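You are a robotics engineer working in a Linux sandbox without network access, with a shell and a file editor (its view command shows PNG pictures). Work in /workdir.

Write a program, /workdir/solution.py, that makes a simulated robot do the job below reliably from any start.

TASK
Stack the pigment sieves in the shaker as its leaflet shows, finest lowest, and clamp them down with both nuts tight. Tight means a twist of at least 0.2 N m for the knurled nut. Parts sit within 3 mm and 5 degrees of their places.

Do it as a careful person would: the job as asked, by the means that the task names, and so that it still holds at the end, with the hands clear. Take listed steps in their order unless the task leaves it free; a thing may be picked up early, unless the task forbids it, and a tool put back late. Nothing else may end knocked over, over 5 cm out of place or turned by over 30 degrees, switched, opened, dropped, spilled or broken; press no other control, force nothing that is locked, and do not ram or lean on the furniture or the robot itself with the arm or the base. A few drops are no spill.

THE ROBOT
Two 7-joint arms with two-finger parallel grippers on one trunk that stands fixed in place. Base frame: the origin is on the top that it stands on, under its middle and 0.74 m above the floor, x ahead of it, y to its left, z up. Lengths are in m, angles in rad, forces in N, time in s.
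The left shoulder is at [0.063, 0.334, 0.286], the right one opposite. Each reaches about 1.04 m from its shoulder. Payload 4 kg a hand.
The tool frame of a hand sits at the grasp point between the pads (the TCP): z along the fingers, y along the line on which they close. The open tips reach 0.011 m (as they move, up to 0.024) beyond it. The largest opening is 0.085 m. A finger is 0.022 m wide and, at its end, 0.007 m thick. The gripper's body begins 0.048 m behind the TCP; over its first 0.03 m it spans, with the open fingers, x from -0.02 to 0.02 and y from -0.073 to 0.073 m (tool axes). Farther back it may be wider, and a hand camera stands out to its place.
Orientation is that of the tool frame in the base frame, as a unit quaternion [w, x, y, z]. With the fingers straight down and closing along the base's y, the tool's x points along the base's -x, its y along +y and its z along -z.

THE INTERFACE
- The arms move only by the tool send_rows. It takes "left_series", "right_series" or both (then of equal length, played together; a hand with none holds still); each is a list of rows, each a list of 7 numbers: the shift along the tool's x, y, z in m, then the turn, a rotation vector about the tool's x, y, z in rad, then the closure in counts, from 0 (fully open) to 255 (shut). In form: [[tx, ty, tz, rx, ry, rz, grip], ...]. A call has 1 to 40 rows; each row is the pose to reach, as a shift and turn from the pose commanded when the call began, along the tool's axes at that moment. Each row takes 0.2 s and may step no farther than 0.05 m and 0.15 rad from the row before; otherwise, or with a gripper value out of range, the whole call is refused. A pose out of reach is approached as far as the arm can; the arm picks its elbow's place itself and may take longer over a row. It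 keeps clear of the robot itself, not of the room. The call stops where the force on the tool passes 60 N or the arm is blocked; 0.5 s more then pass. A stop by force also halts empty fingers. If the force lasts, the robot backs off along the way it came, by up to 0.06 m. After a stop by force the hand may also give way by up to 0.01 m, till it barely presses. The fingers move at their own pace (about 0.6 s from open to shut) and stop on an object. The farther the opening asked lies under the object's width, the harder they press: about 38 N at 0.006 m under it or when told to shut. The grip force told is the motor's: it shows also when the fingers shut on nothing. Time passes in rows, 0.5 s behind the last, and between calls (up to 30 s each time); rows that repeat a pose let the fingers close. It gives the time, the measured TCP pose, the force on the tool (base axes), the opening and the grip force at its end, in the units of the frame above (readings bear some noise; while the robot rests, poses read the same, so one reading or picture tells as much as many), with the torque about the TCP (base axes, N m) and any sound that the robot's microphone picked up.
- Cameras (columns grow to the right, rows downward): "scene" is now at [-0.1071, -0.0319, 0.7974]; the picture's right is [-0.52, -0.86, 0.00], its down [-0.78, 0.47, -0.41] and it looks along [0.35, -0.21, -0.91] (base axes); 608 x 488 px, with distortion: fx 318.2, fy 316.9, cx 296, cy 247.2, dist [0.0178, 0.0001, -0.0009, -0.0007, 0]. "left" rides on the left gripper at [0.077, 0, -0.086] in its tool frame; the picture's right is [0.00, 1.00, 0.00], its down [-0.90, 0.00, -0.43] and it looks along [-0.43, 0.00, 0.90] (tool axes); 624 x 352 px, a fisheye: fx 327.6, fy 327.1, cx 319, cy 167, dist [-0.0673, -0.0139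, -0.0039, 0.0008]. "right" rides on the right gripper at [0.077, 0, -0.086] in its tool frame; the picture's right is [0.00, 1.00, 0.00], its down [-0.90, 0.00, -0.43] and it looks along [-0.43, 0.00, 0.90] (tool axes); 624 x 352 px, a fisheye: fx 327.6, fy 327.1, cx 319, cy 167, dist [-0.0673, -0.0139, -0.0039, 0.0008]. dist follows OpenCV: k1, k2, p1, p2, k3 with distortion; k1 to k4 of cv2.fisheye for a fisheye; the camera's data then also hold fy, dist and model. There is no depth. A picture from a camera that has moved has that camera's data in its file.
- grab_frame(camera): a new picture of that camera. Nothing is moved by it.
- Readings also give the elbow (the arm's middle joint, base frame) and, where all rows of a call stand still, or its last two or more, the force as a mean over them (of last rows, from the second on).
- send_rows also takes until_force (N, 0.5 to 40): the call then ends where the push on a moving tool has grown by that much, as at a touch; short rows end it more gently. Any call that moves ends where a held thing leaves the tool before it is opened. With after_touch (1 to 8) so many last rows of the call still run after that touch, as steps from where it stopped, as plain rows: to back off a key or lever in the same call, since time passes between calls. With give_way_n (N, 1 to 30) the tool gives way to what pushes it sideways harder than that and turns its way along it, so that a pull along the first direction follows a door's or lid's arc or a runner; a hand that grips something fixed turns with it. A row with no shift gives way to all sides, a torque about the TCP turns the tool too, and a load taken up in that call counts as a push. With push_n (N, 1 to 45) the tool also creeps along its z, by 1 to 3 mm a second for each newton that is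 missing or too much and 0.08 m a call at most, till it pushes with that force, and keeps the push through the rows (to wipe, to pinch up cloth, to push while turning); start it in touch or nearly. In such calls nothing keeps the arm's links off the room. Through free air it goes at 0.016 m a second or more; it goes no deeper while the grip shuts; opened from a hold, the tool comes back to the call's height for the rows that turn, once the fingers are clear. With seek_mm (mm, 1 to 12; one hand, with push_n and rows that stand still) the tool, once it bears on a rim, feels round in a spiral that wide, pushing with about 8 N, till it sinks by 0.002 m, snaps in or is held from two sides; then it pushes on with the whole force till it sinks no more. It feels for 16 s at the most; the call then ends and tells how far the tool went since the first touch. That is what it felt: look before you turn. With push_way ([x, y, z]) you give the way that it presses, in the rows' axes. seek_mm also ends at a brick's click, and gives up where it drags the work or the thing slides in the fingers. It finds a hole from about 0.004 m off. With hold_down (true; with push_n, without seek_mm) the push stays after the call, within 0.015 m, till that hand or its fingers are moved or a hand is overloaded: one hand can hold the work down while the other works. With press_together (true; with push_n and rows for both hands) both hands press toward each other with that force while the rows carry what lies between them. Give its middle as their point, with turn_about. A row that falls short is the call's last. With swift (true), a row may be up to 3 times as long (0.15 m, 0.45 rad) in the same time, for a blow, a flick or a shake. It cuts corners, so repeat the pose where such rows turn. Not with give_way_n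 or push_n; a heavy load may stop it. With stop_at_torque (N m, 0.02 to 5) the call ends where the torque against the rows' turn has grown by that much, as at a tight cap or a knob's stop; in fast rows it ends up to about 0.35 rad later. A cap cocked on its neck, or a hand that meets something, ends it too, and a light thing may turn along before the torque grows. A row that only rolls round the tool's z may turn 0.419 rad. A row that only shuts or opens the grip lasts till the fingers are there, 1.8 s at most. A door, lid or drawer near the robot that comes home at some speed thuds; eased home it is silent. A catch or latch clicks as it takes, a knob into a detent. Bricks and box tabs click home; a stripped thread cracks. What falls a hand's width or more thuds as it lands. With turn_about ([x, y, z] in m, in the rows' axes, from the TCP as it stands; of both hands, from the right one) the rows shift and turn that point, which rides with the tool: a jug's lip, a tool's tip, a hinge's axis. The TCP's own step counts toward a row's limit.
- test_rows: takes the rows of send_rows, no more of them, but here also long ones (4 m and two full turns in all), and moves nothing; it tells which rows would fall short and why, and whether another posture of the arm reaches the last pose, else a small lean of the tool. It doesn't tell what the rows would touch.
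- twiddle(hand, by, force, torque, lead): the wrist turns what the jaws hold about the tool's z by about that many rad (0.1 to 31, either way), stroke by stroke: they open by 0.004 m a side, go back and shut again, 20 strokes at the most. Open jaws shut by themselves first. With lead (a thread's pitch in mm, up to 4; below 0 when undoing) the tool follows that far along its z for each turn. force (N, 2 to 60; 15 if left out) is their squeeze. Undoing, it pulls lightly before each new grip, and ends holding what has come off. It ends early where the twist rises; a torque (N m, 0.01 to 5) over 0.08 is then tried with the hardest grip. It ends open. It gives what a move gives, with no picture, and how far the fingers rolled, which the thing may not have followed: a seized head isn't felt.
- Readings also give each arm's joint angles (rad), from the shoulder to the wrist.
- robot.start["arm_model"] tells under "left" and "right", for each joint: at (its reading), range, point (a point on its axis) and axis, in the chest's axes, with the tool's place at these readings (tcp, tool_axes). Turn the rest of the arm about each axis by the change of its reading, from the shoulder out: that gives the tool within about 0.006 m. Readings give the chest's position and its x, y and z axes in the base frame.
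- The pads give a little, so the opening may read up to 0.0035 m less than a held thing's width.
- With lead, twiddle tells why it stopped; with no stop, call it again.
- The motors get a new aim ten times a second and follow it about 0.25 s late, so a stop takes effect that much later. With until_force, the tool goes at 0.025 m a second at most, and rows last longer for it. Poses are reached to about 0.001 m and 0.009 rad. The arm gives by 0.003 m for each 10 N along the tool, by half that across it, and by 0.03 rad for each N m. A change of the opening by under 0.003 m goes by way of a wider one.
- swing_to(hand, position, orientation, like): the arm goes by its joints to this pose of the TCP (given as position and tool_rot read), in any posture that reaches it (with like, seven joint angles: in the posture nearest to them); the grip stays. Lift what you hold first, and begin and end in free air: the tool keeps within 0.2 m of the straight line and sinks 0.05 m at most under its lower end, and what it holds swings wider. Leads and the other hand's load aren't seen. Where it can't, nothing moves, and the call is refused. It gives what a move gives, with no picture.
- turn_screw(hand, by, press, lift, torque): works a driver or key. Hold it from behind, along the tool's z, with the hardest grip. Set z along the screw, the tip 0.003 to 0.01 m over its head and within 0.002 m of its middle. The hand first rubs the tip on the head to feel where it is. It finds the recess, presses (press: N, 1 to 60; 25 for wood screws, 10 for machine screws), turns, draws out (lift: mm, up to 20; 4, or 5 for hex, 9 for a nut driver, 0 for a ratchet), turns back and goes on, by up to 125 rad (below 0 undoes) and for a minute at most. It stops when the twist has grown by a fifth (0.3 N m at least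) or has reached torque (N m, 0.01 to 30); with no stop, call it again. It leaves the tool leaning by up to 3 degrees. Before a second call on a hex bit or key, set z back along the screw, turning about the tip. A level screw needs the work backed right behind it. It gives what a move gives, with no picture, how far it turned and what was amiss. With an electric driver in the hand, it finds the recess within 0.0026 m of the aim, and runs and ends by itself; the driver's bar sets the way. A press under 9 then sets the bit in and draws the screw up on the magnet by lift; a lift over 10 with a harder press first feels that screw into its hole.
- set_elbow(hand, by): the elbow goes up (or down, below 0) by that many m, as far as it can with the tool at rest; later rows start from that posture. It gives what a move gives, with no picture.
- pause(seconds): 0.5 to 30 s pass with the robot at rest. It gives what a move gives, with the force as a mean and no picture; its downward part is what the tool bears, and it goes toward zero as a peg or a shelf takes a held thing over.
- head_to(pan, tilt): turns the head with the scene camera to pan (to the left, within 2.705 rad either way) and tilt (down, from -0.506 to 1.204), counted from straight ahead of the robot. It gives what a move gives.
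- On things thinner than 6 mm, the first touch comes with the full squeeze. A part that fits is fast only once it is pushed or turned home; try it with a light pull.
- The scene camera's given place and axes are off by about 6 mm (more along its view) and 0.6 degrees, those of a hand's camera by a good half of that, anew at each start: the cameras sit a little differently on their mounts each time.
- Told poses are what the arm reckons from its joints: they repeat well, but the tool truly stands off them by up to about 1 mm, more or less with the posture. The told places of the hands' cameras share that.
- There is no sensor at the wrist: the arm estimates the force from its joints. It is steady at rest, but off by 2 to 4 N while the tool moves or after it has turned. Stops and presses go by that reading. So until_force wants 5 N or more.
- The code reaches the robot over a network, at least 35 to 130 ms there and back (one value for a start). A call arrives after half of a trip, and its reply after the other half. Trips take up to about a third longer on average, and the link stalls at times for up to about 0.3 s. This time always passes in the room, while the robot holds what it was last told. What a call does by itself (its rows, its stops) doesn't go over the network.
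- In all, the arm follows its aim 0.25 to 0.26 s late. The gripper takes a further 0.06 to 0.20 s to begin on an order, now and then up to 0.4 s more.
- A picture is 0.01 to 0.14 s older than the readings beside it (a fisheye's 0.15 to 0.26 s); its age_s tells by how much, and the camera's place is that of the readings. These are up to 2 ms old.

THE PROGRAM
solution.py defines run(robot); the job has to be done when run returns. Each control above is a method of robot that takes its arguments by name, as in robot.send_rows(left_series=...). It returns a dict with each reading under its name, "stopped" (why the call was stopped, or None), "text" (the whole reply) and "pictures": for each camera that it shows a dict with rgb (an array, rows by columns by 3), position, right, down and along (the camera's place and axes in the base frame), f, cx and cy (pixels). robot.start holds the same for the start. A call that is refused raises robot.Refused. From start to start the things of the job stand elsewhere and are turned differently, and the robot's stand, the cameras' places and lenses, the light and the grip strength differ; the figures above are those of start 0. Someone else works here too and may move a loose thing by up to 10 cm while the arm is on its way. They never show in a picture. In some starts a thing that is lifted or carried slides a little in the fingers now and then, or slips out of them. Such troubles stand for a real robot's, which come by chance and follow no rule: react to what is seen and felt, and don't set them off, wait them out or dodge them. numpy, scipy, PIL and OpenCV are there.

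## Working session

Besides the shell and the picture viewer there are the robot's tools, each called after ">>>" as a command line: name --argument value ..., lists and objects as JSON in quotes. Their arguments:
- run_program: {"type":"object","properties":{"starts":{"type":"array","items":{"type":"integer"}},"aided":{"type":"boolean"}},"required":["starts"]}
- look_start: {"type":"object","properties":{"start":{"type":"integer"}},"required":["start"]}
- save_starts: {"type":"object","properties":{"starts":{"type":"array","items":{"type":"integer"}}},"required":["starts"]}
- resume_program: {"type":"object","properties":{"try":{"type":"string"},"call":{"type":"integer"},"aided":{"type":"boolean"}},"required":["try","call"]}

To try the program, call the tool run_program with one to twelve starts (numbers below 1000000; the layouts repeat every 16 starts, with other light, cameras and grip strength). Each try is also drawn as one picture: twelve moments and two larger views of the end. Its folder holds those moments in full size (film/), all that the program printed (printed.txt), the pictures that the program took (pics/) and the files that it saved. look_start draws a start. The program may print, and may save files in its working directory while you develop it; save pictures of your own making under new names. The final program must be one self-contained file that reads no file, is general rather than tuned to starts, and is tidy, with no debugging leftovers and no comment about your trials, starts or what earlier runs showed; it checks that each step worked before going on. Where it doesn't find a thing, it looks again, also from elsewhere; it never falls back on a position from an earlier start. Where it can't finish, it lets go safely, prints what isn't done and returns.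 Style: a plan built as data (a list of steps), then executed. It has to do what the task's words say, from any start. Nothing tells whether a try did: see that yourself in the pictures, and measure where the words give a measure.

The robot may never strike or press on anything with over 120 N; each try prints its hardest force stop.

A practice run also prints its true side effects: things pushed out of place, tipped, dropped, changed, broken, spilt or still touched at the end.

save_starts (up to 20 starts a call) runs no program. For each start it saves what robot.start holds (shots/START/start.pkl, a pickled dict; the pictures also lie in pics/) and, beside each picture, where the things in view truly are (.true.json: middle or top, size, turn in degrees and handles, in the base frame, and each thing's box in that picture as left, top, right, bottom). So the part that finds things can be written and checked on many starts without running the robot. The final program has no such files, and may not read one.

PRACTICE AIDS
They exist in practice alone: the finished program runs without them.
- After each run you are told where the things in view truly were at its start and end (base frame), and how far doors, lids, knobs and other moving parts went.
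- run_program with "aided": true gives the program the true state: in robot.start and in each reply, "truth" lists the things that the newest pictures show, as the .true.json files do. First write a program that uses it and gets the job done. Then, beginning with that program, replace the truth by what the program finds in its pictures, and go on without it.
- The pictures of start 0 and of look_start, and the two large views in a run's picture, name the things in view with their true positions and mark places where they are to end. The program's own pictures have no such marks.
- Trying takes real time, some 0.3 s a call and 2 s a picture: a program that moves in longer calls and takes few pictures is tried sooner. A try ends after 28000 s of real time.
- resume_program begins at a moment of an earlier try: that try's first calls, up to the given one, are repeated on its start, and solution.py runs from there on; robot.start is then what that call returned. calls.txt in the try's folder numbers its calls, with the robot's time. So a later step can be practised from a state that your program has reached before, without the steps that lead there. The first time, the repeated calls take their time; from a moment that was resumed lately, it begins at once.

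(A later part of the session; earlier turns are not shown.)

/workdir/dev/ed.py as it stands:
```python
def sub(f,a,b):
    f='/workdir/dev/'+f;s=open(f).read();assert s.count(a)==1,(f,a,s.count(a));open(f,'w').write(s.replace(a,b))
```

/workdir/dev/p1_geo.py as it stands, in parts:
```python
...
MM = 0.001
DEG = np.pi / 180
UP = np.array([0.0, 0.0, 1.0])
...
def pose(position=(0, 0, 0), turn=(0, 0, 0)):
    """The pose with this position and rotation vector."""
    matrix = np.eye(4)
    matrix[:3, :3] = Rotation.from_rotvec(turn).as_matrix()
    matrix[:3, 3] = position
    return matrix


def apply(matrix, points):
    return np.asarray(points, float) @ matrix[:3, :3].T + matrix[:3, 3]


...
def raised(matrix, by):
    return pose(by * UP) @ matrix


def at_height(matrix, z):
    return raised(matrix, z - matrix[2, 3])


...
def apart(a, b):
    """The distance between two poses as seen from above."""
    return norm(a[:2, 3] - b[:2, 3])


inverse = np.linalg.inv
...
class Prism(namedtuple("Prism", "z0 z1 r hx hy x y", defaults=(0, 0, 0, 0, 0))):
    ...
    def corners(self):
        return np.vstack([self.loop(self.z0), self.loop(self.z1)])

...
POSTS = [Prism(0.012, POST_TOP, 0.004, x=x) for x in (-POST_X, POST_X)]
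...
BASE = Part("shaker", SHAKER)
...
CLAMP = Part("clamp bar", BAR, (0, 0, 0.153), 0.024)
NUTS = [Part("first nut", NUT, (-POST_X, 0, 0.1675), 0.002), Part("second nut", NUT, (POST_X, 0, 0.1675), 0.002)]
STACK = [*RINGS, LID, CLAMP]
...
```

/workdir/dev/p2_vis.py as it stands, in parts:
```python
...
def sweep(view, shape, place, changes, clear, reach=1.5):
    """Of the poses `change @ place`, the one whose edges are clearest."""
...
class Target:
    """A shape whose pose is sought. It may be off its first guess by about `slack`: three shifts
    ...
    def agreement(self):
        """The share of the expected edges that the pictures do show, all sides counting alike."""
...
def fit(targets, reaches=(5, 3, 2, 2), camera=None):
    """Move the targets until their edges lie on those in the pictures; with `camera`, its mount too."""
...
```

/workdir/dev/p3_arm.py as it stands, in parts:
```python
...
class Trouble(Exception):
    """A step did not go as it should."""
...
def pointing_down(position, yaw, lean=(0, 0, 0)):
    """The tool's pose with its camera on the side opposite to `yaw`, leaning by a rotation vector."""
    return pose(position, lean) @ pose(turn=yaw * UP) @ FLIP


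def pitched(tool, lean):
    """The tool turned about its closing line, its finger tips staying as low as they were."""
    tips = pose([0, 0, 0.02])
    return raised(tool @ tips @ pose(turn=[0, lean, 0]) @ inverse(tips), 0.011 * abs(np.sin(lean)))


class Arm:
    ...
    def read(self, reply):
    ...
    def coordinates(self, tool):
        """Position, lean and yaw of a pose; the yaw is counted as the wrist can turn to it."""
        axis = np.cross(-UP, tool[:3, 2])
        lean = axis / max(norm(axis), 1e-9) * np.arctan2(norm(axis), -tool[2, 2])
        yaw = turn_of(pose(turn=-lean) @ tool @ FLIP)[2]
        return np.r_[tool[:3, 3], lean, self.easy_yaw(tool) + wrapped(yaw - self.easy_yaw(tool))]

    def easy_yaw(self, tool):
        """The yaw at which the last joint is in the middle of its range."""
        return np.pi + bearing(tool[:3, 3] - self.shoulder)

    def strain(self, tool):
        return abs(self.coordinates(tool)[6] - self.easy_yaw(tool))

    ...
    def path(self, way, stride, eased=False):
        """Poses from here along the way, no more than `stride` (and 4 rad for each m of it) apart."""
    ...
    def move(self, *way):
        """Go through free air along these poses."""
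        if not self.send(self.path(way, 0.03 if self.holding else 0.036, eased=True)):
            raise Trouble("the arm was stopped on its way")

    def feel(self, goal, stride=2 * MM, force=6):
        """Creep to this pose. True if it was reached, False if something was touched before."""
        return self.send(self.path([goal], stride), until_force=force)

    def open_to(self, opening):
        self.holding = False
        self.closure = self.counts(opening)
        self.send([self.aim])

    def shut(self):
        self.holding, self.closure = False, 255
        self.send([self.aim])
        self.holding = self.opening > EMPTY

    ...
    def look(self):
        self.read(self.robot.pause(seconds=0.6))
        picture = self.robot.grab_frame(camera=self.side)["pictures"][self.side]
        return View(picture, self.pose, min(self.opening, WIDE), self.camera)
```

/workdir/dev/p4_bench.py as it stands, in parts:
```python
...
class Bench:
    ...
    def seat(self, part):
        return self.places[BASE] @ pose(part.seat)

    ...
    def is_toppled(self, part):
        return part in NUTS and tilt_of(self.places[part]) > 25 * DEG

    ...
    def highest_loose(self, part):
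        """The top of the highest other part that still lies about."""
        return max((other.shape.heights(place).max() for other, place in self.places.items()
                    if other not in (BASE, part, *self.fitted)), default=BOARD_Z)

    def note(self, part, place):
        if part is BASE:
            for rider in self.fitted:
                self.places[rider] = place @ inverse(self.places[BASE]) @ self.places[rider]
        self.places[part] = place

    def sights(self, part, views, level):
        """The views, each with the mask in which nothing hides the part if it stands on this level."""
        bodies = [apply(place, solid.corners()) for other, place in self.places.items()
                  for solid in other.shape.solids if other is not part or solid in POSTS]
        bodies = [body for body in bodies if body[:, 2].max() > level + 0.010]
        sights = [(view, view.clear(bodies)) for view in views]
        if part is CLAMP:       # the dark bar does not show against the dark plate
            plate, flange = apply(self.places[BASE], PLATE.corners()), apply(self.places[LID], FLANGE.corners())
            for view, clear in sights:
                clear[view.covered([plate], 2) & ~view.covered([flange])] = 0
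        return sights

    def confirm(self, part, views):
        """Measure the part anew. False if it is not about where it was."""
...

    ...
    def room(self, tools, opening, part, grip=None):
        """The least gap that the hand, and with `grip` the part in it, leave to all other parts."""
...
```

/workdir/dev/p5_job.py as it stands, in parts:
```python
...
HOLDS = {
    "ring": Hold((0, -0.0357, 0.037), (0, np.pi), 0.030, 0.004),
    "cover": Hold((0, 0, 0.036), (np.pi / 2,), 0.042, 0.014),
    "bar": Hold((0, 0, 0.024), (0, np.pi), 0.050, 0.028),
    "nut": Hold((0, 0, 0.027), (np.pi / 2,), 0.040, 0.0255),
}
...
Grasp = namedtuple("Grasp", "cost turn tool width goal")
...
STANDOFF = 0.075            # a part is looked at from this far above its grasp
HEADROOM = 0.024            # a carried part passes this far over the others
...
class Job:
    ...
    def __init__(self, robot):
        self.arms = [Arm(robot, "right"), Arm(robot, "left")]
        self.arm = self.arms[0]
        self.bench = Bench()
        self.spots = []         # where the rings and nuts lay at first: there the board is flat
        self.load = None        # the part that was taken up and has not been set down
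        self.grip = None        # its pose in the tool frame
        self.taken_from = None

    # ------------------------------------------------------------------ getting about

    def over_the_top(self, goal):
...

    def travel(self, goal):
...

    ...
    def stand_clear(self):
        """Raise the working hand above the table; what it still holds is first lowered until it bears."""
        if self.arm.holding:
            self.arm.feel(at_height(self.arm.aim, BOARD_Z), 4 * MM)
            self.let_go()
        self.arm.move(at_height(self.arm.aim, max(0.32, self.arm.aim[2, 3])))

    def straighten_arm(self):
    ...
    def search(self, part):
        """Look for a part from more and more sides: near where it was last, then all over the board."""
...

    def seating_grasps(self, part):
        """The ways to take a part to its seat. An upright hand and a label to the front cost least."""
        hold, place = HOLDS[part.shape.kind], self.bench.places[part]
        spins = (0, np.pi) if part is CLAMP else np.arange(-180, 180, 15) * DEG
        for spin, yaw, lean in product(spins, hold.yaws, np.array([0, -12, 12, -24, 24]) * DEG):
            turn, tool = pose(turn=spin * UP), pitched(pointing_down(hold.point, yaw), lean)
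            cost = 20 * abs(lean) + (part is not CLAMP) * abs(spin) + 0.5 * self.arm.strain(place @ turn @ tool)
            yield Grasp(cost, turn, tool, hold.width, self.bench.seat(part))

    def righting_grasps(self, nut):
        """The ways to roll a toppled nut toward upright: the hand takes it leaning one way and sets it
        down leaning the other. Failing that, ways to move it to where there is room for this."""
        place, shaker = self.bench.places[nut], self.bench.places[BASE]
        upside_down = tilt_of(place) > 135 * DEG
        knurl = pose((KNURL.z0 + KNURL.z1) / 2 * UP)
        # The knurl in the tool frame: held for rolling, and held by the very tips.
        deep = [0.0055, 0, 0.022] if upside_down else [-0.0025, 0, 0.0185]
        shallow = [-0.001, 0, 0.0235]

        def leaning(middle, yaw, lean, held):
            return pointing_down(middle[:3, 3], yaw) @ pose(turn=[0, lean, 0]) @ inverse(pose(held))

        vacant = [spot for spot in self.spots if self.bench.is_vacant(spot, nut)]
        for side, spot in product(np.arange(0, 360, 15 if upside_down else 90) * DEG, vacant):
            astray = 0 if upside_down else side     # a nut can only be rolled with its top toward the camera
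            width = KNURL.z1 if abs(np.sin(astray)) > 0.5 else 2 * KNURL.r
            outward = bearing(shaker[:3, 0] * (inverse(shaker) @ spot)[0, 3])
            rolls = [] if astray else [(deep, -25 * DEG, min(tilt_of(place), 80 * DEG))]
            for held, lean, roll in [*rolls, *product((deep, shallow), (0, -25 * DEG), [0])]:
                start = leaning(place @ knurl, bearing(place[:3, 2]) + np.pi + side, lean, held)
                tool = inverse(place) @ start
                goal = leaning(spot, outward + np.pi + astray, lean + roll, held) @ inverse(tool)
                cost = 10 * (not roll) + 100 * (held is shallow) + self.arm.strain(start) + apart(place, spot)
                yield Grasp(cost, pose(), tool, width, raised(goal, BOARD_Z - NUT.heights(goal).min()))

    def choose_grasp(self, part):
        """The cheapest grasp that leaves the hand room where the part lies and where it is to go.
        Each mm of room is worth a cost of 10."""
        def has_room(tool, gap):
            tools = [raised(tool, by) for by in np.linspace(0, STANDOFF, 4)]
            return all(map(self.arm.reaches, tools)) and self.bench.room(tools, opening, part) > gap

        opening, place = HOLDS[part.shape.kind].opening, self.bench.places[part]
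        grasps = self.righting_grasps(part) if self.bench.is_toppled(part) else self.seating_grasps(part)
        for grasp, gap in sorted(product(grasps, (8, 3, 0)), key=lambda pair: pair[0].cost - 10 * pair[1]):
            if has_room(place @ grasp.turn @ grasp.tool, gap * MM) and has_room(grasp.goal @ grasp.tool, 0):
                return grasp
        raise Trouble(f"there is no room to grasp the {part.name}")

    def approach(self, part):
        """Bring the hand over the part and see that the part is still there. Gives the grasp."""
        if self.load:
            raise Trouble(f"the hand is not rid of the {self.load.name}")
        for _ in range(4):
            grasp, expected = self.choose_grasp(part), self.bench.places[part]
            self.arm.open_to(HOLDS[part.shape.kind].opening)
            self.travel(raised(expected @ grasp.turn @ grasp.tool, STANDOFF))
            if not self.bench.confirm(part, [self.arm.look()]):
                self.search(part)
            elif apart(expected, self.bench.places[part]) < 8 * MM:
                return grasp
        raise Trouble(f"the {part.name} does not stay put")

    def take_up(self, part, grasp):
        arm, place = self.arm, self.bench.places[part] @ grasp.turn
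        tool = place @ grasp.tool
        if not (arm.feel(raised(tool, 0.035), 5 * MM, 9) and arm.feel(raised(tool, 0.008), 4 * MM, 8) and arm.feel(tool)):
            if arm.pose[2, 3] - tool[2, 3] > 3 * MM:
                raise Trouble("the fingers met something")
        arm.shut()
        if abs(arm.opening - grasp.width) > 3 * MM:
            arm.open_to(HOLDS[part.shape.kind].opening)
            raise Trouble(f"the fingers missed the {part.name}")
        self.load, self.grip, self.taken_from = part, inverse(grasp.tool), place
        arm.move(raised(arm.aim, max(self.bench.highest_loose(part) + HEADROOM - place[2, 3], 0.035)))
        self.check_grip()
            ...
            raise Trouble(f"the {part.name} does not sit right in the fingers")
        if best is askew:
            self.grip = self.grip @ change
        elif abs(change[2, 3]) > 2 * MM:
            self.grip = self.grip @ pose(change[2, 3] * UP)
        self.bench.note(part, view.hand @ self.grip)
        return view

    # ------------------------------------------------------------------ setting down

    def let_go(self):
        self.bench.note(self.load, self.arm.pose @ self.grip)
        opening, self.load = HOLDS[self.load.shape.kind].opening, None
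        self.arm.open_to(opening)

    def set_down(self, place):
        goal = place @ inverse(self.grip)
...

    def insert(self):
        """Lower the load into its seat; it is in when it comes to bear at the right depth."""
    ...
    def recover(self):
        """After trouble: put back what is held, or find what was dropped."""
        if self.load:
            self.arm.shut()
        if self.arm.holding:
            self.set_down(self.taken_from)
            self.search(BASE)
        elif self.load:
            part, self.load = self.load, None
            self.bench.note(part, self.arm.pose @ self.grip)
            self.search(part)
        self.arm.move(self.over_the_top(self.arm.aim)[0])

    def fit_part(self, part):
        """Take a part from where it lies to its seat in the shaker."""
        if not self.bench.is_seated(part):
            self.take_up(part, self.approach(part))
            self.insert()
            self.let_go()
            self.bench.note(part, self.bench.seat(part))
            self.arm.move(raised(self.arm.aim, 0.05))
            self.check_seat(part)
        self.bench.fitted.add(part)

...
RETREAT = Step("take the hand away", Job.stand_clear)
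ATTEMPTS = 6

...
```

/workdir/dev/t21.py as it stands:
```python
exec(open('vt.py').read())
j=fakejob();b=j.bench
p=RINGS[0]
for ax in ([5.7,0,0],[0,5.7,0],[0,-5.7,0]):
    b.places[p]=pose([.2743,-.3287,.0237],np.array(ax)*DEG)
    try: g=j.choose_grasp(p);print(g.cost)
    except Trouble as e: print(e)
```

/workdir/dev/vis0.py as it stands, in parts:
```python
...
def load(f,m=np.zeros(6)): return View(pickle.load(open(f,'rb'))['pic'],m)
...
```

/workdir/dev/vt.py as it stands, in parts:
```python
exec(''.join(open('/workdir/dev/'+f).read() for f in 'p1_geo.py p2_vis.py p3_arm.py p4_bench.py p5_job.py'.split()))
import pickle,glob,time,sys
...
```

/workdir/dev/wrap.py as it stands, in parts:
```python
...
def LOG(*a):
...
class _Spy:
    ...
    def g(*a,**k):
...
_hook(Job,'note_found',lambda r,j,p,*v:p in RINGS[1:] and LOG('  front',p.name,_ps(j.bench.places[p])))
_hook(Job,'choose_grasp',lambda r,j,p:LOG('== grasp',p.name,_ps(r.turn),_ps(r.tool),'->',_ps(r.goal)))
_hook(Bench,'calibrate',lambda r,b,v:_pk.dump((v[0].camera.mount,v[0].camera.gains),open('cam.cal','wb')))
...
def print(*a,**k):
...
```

```bash
cd /workdir/dev && cp p*.py bak2/ && cat > /tmp/e3.py <<'EOF'
import sys;sys.path.insert(0,'/workdir/dev')
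from ed import sub
sub('p4_bench.py','''        """The views, each with the mask in which nothing hides the part if it stands on this level."""
        bodies = [apply(place, solid.corners()) for other, place in self.places.items()
                  for solid in other.shape.solids if other is not part or solid in POSTS]
        bodies = [body for body in bodies if body[:, 2].max() > level + 0.010]
''','''        """The views, each with a mask that leaves out the part's twin and what hides the part on this level."""
        others = [(other, apply(place, solid.corners())) for other, place in self.places.items()
                  for solid in other.shape.solids if other is not part or solid in POSTS]
        bodies = [body for other, body in others if body[:, 2].max() > level + 0.010 or other.shape is part.shape]
''')
sub('p3_arm.py','''    def easy_yaw(self, tool):
''','''    def upright(self, tool):
        return pointing_down(tool[:3, 3], self.coordinates(tool)[6])

    def easy_yaw(self, tool):
''')
sub('p5_job.py','''        self.arm.move(at_height(self.arm.aim, max(0.32, self.arm.aim[2, 3])))
''','''        lifted = self.over_the_top(self.arm.aim)[0]
        self.arm.move(lifted, self.arm.upright(at_height(lifted, max(0.32, lifted[2, 3]))))
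''')
sub('p5_job.py','''        self.taken_from = None
''','''        self.taken_from = None
        self.snags = []         # tool poses at which the fingers met something unseen
''')
s=open('/workdir/dev/p5_job.py').read()
a=s.index('    def seating_grasps');b=s.index('    def righting_grasps')
s=s[:a]+'''    def seating_grasps(self, part):
        """The ways to take a part to its seat. An upright hand, a label to the front and the bar's middle
        cost least. A canted hand, which squares the part up as it shuts, is the last resort."""
        hold, place = HOLDS[part.shape.kind], self.bench.places[part]
        spins = (0, np.pi) if part is CLAMP else np.arange(-180, 180, 15) * DEG
        offsets = np.array([0, -20, 20, -40, 40]) * MM if part is CLAMP else [0]
        leans, cants = np.array([0, -12, 12, -24, 24]) * DEG, np.array([0, -8, 8]) * DEG
        for spin, offset, yaw, lean, cant in product(spins, offsets, hold.yaws, leans, cants):
            tool = pose([offset, 0, 0]) @ pitched(pointing_down(hold.point, yaw), lean)
            turn = pose(turn=spin * UP) @ tool @ pose(turn=[cant, 0, 0]) @ inverse(tool)
            cost = 20 * abs(lean) + (100 * abs(offset) if part is CLAMP else abs(spin)) + 100 * bool(cant)
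            yield Grasp(cost + 0.5 * self.arm.strain(place @ turn @ tool), turn, tool, hold.width, self.bench.seat(part))

'''+s[b:]
a=s.index('    def choose_grasp');b=s.index('    # ------------------------------------------------------------------ setting down')
s=s[:a]+'''    def choose_grasp(self, part):
        """The best grasp that leaves the hand room where the part lies and where it is to go, or None."""
        opening, place = HOLDS[part.shape.kind].opening, self.bench.places[part]

        def has_room(tool, gap):
            tools = [raised(tool, by) for by in np.linspace(0, STANDOFF, 4)]
            return all(map(self.arm.reaches, tools)) and self.bench.room(tools, opening, part) > gap

        options = []
        for grasp in self.righting_grasps(part) if self.bench.is_toppled(part) else self.seating_grasps(part):
            tool = place @ grasp.turn @ grasp.tool
            snagged = sum(apart(tool, snag) < 0.012 and abs(tool[:3, 1] @ snag[:3, 1]) > 0.8 for snag in self.snags)
            options += [(grasp.cost + 200 * snagged - 10 * gap, grasp, tool, gap * MM) for gap in (8, 3, 0)]
        for _, grasp, tool, gap in sorted(options, key=lambda option: option[0]):
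            if has_room(tool, gap) and has_room(grasp.goal @ grasp.tool, 0):
                return grasp
        return None

    def approach(self, part):
        """Bring the hand over the part and see that the part is still there. Gives the grasp."""
        if self.load:
            raise Trouble(f"the hand is not rid of the {self.load.name}")
        for _ in range(4):
            grasp, expected = self.choose_grasp(part), self.bench.places[part]
            if grasp is None:
                self.search(part)
                raise Trouble(f"there is no room to grasp the {part.name}")
            self.arm.open_to(HOLDS[part.shape.kind].opening)
            self.travel(raised(expected @ grasp.turn @ grasp.tool, STANDOFF))
            if not self.bench.confirm(part, [self.arm.look()]):
                self.search(part)
            elif apart(expected, self.bench.places[part]) < 8 * MM:
                return grasp
        raise Trouble(f"the {part.name} does not stay put")

    def take_up(self, part, grasp):
        arm, place = self.arm, self.bench.places[part] @ grasp.turn
        tool = place @ grasp.tool
        if not (arm.feel(raised(tool, 0.035), 5 * MM, 9) and arm.feel(raised(tool, 0.008), 4 * MM, 8) and arm.feel(tool)):
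            if arm.pose[2, 3] - tool[2, 3] > 3 * MM:
                self.snags.append(tool)
                raise Trouble("the fingers met something")
        arm.shut()
        if abs(arm.opening - grasp.width) > 3 * MM:
            arm.open_to(HOLDS[part.shape.kind].opening)
            raise Trouble(f"the fingers missed the {part.name}")
        self.load, self.grip, self.taken_from = part, inverse(grasp.tool), place
        arm.move(raised(arm.aim, max(self.bench.highest_loose(part) + HEADROOM - place[2, 3], 0.035)))

    def check_grip(self):
        """See that the load sits straight in the fingers, and how far it has slid down them. Gives the view."""
        view, part = self.arm.look(), self.load
        place = view.hand @ self.grip
        sights = self.bench.sights(part, [view], place[2, 3])
        guess = sweep(view, part.shape, place, [pose(-by * MM * UP) for by in np.arange(-3, 18, 0.5)], sights[0][1], 2)
        pads = view.hand @ pose([0, 0, 0.015])
        straight = Target(part.shape, guess, [0, MM, 5 * MM, 0, 0, DEG * (part is CLAMP)], sights, pads)
        fit([straight])
        free = Target(part.shape, straight.place(), [5 * MM, MM, 5 * MM, 2 * DEG, 10 * DEG, 0], sights, pads)
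        fit([free], (9, 7, 5, 3, 2))
        rise = (inverse(place) @ straight.place())[2, 3]
        askew = abs(free.change[0]) > 4 * MM or abs(free.change[4]) > 4 * DEG
        if straight.agreement() < max(0.4, askew * free.agreement() - 0.25) or (part in NUTS and rise > 2 * MM):
            raise Trouble(f"the {part.name} does not sit right in the fingers")
        if abs(rise) > 2 * MM:
            self.grip = self.grip @ pose(rise * UP)
        self.bench.note(part, view.hand @ self.grip)
        return view

'''+s[b:]
open('/workdir/dev/p5_job.py','w').write(s)
sub('p5_job.py','''            self.take_up(part, self.approach(part))
            self.insert()
''','''            self.take_up(part, self.approach(part))
            self.check_grip()
            self.insert()
''')
sub('p5_job.py','''        """After trouble: put back what is held, or find what was dropped."""
        if self.load:
            self.arm.shut()
        if self.arm.holding:
            self.set_down(self.taken_from)
            self.search(BASE)
        elif self.load:
            part, self.load = self.load, None
            self.bench.note(part, self.arm.pose @ self.grip)
            self.search(part)
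''','''        """After trouble: put back what is held, and find it again, or what was dropped."""
        part = self.load
        if part:
            self.arm.shut()
            if self.arm.holding:
                self.set_down(self.taken_from)
                self.search(BASE)
            else:
                self.load = None
                self.bench.note(part, self.arm.pose @ self.grip)
            self.search(part)
''')
sub('p5_job.py','ATTEMPTS = 6','ATTEMPTS = 8')
sub('wrap.py',"lambda r,j,p:LOG('== grasp'","lambda r,j,p:r and LOG('== grasp'")
EOF
python3 /tmp/e3.py; sed -i 's/    try: g=j.choose_grasp(p);print(g.cost)/    t0=time.time();g=j.choose_grasp(p);print(g and g.cost,time.time()-t0)/; /except Trouble/d' t21.py; cat >> t21.py <<'EOF'
for p in STACK[:-1]: b.places[p]=b.seat(p);b.fitted.add(p)
b.places[CLAMP]=pose([.4341,-.3293,.0152],[0,0,48.6*DEG])@pose(turn=[0,7*DEG,0])
for k in range(5):
    t0=time.time();g=j.choose_grasp(CLAMP);print(g.cost,g.tool[:3,3]*1e3,time.time()-t0);j.snags.append(b.places[CLAMP]@g.turn@g.tool)
for x in (.340,.346,.35,.355):
    b.places[CLAMP]=pose([x,-.33,.009],[0,0,90*DEG]);t0=time.time();g=j.choose_grasp(CLAMP);print(x,g and g.cost,time.time()-t0)
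EOF
python3 t21.py
```

```text
2.3519863335964306 0.24176383018493652
1.9702453977816168 0.24278712272644043
102.34453356154472 2.616205930709839
0.4143496660847532 [ 0.  0. 24.] 0.08723282814025879
2.3956971686993764 [20.  0. 24.] 0.0876467227935791
2.434371216948869 [-20.   0.  24.] 0.09078025817871094
4.37832481758864 [40.  0. 24.] 0.09014081954956055
4.455846621025165 [-40.   0.  24.] 0.09495019912719727
0.34 None 24.274818897247314
0.346 None 26.426939249038696
0.35 None 27.54865312576294
0.355 11.108348710260065 7.83729887008667
```

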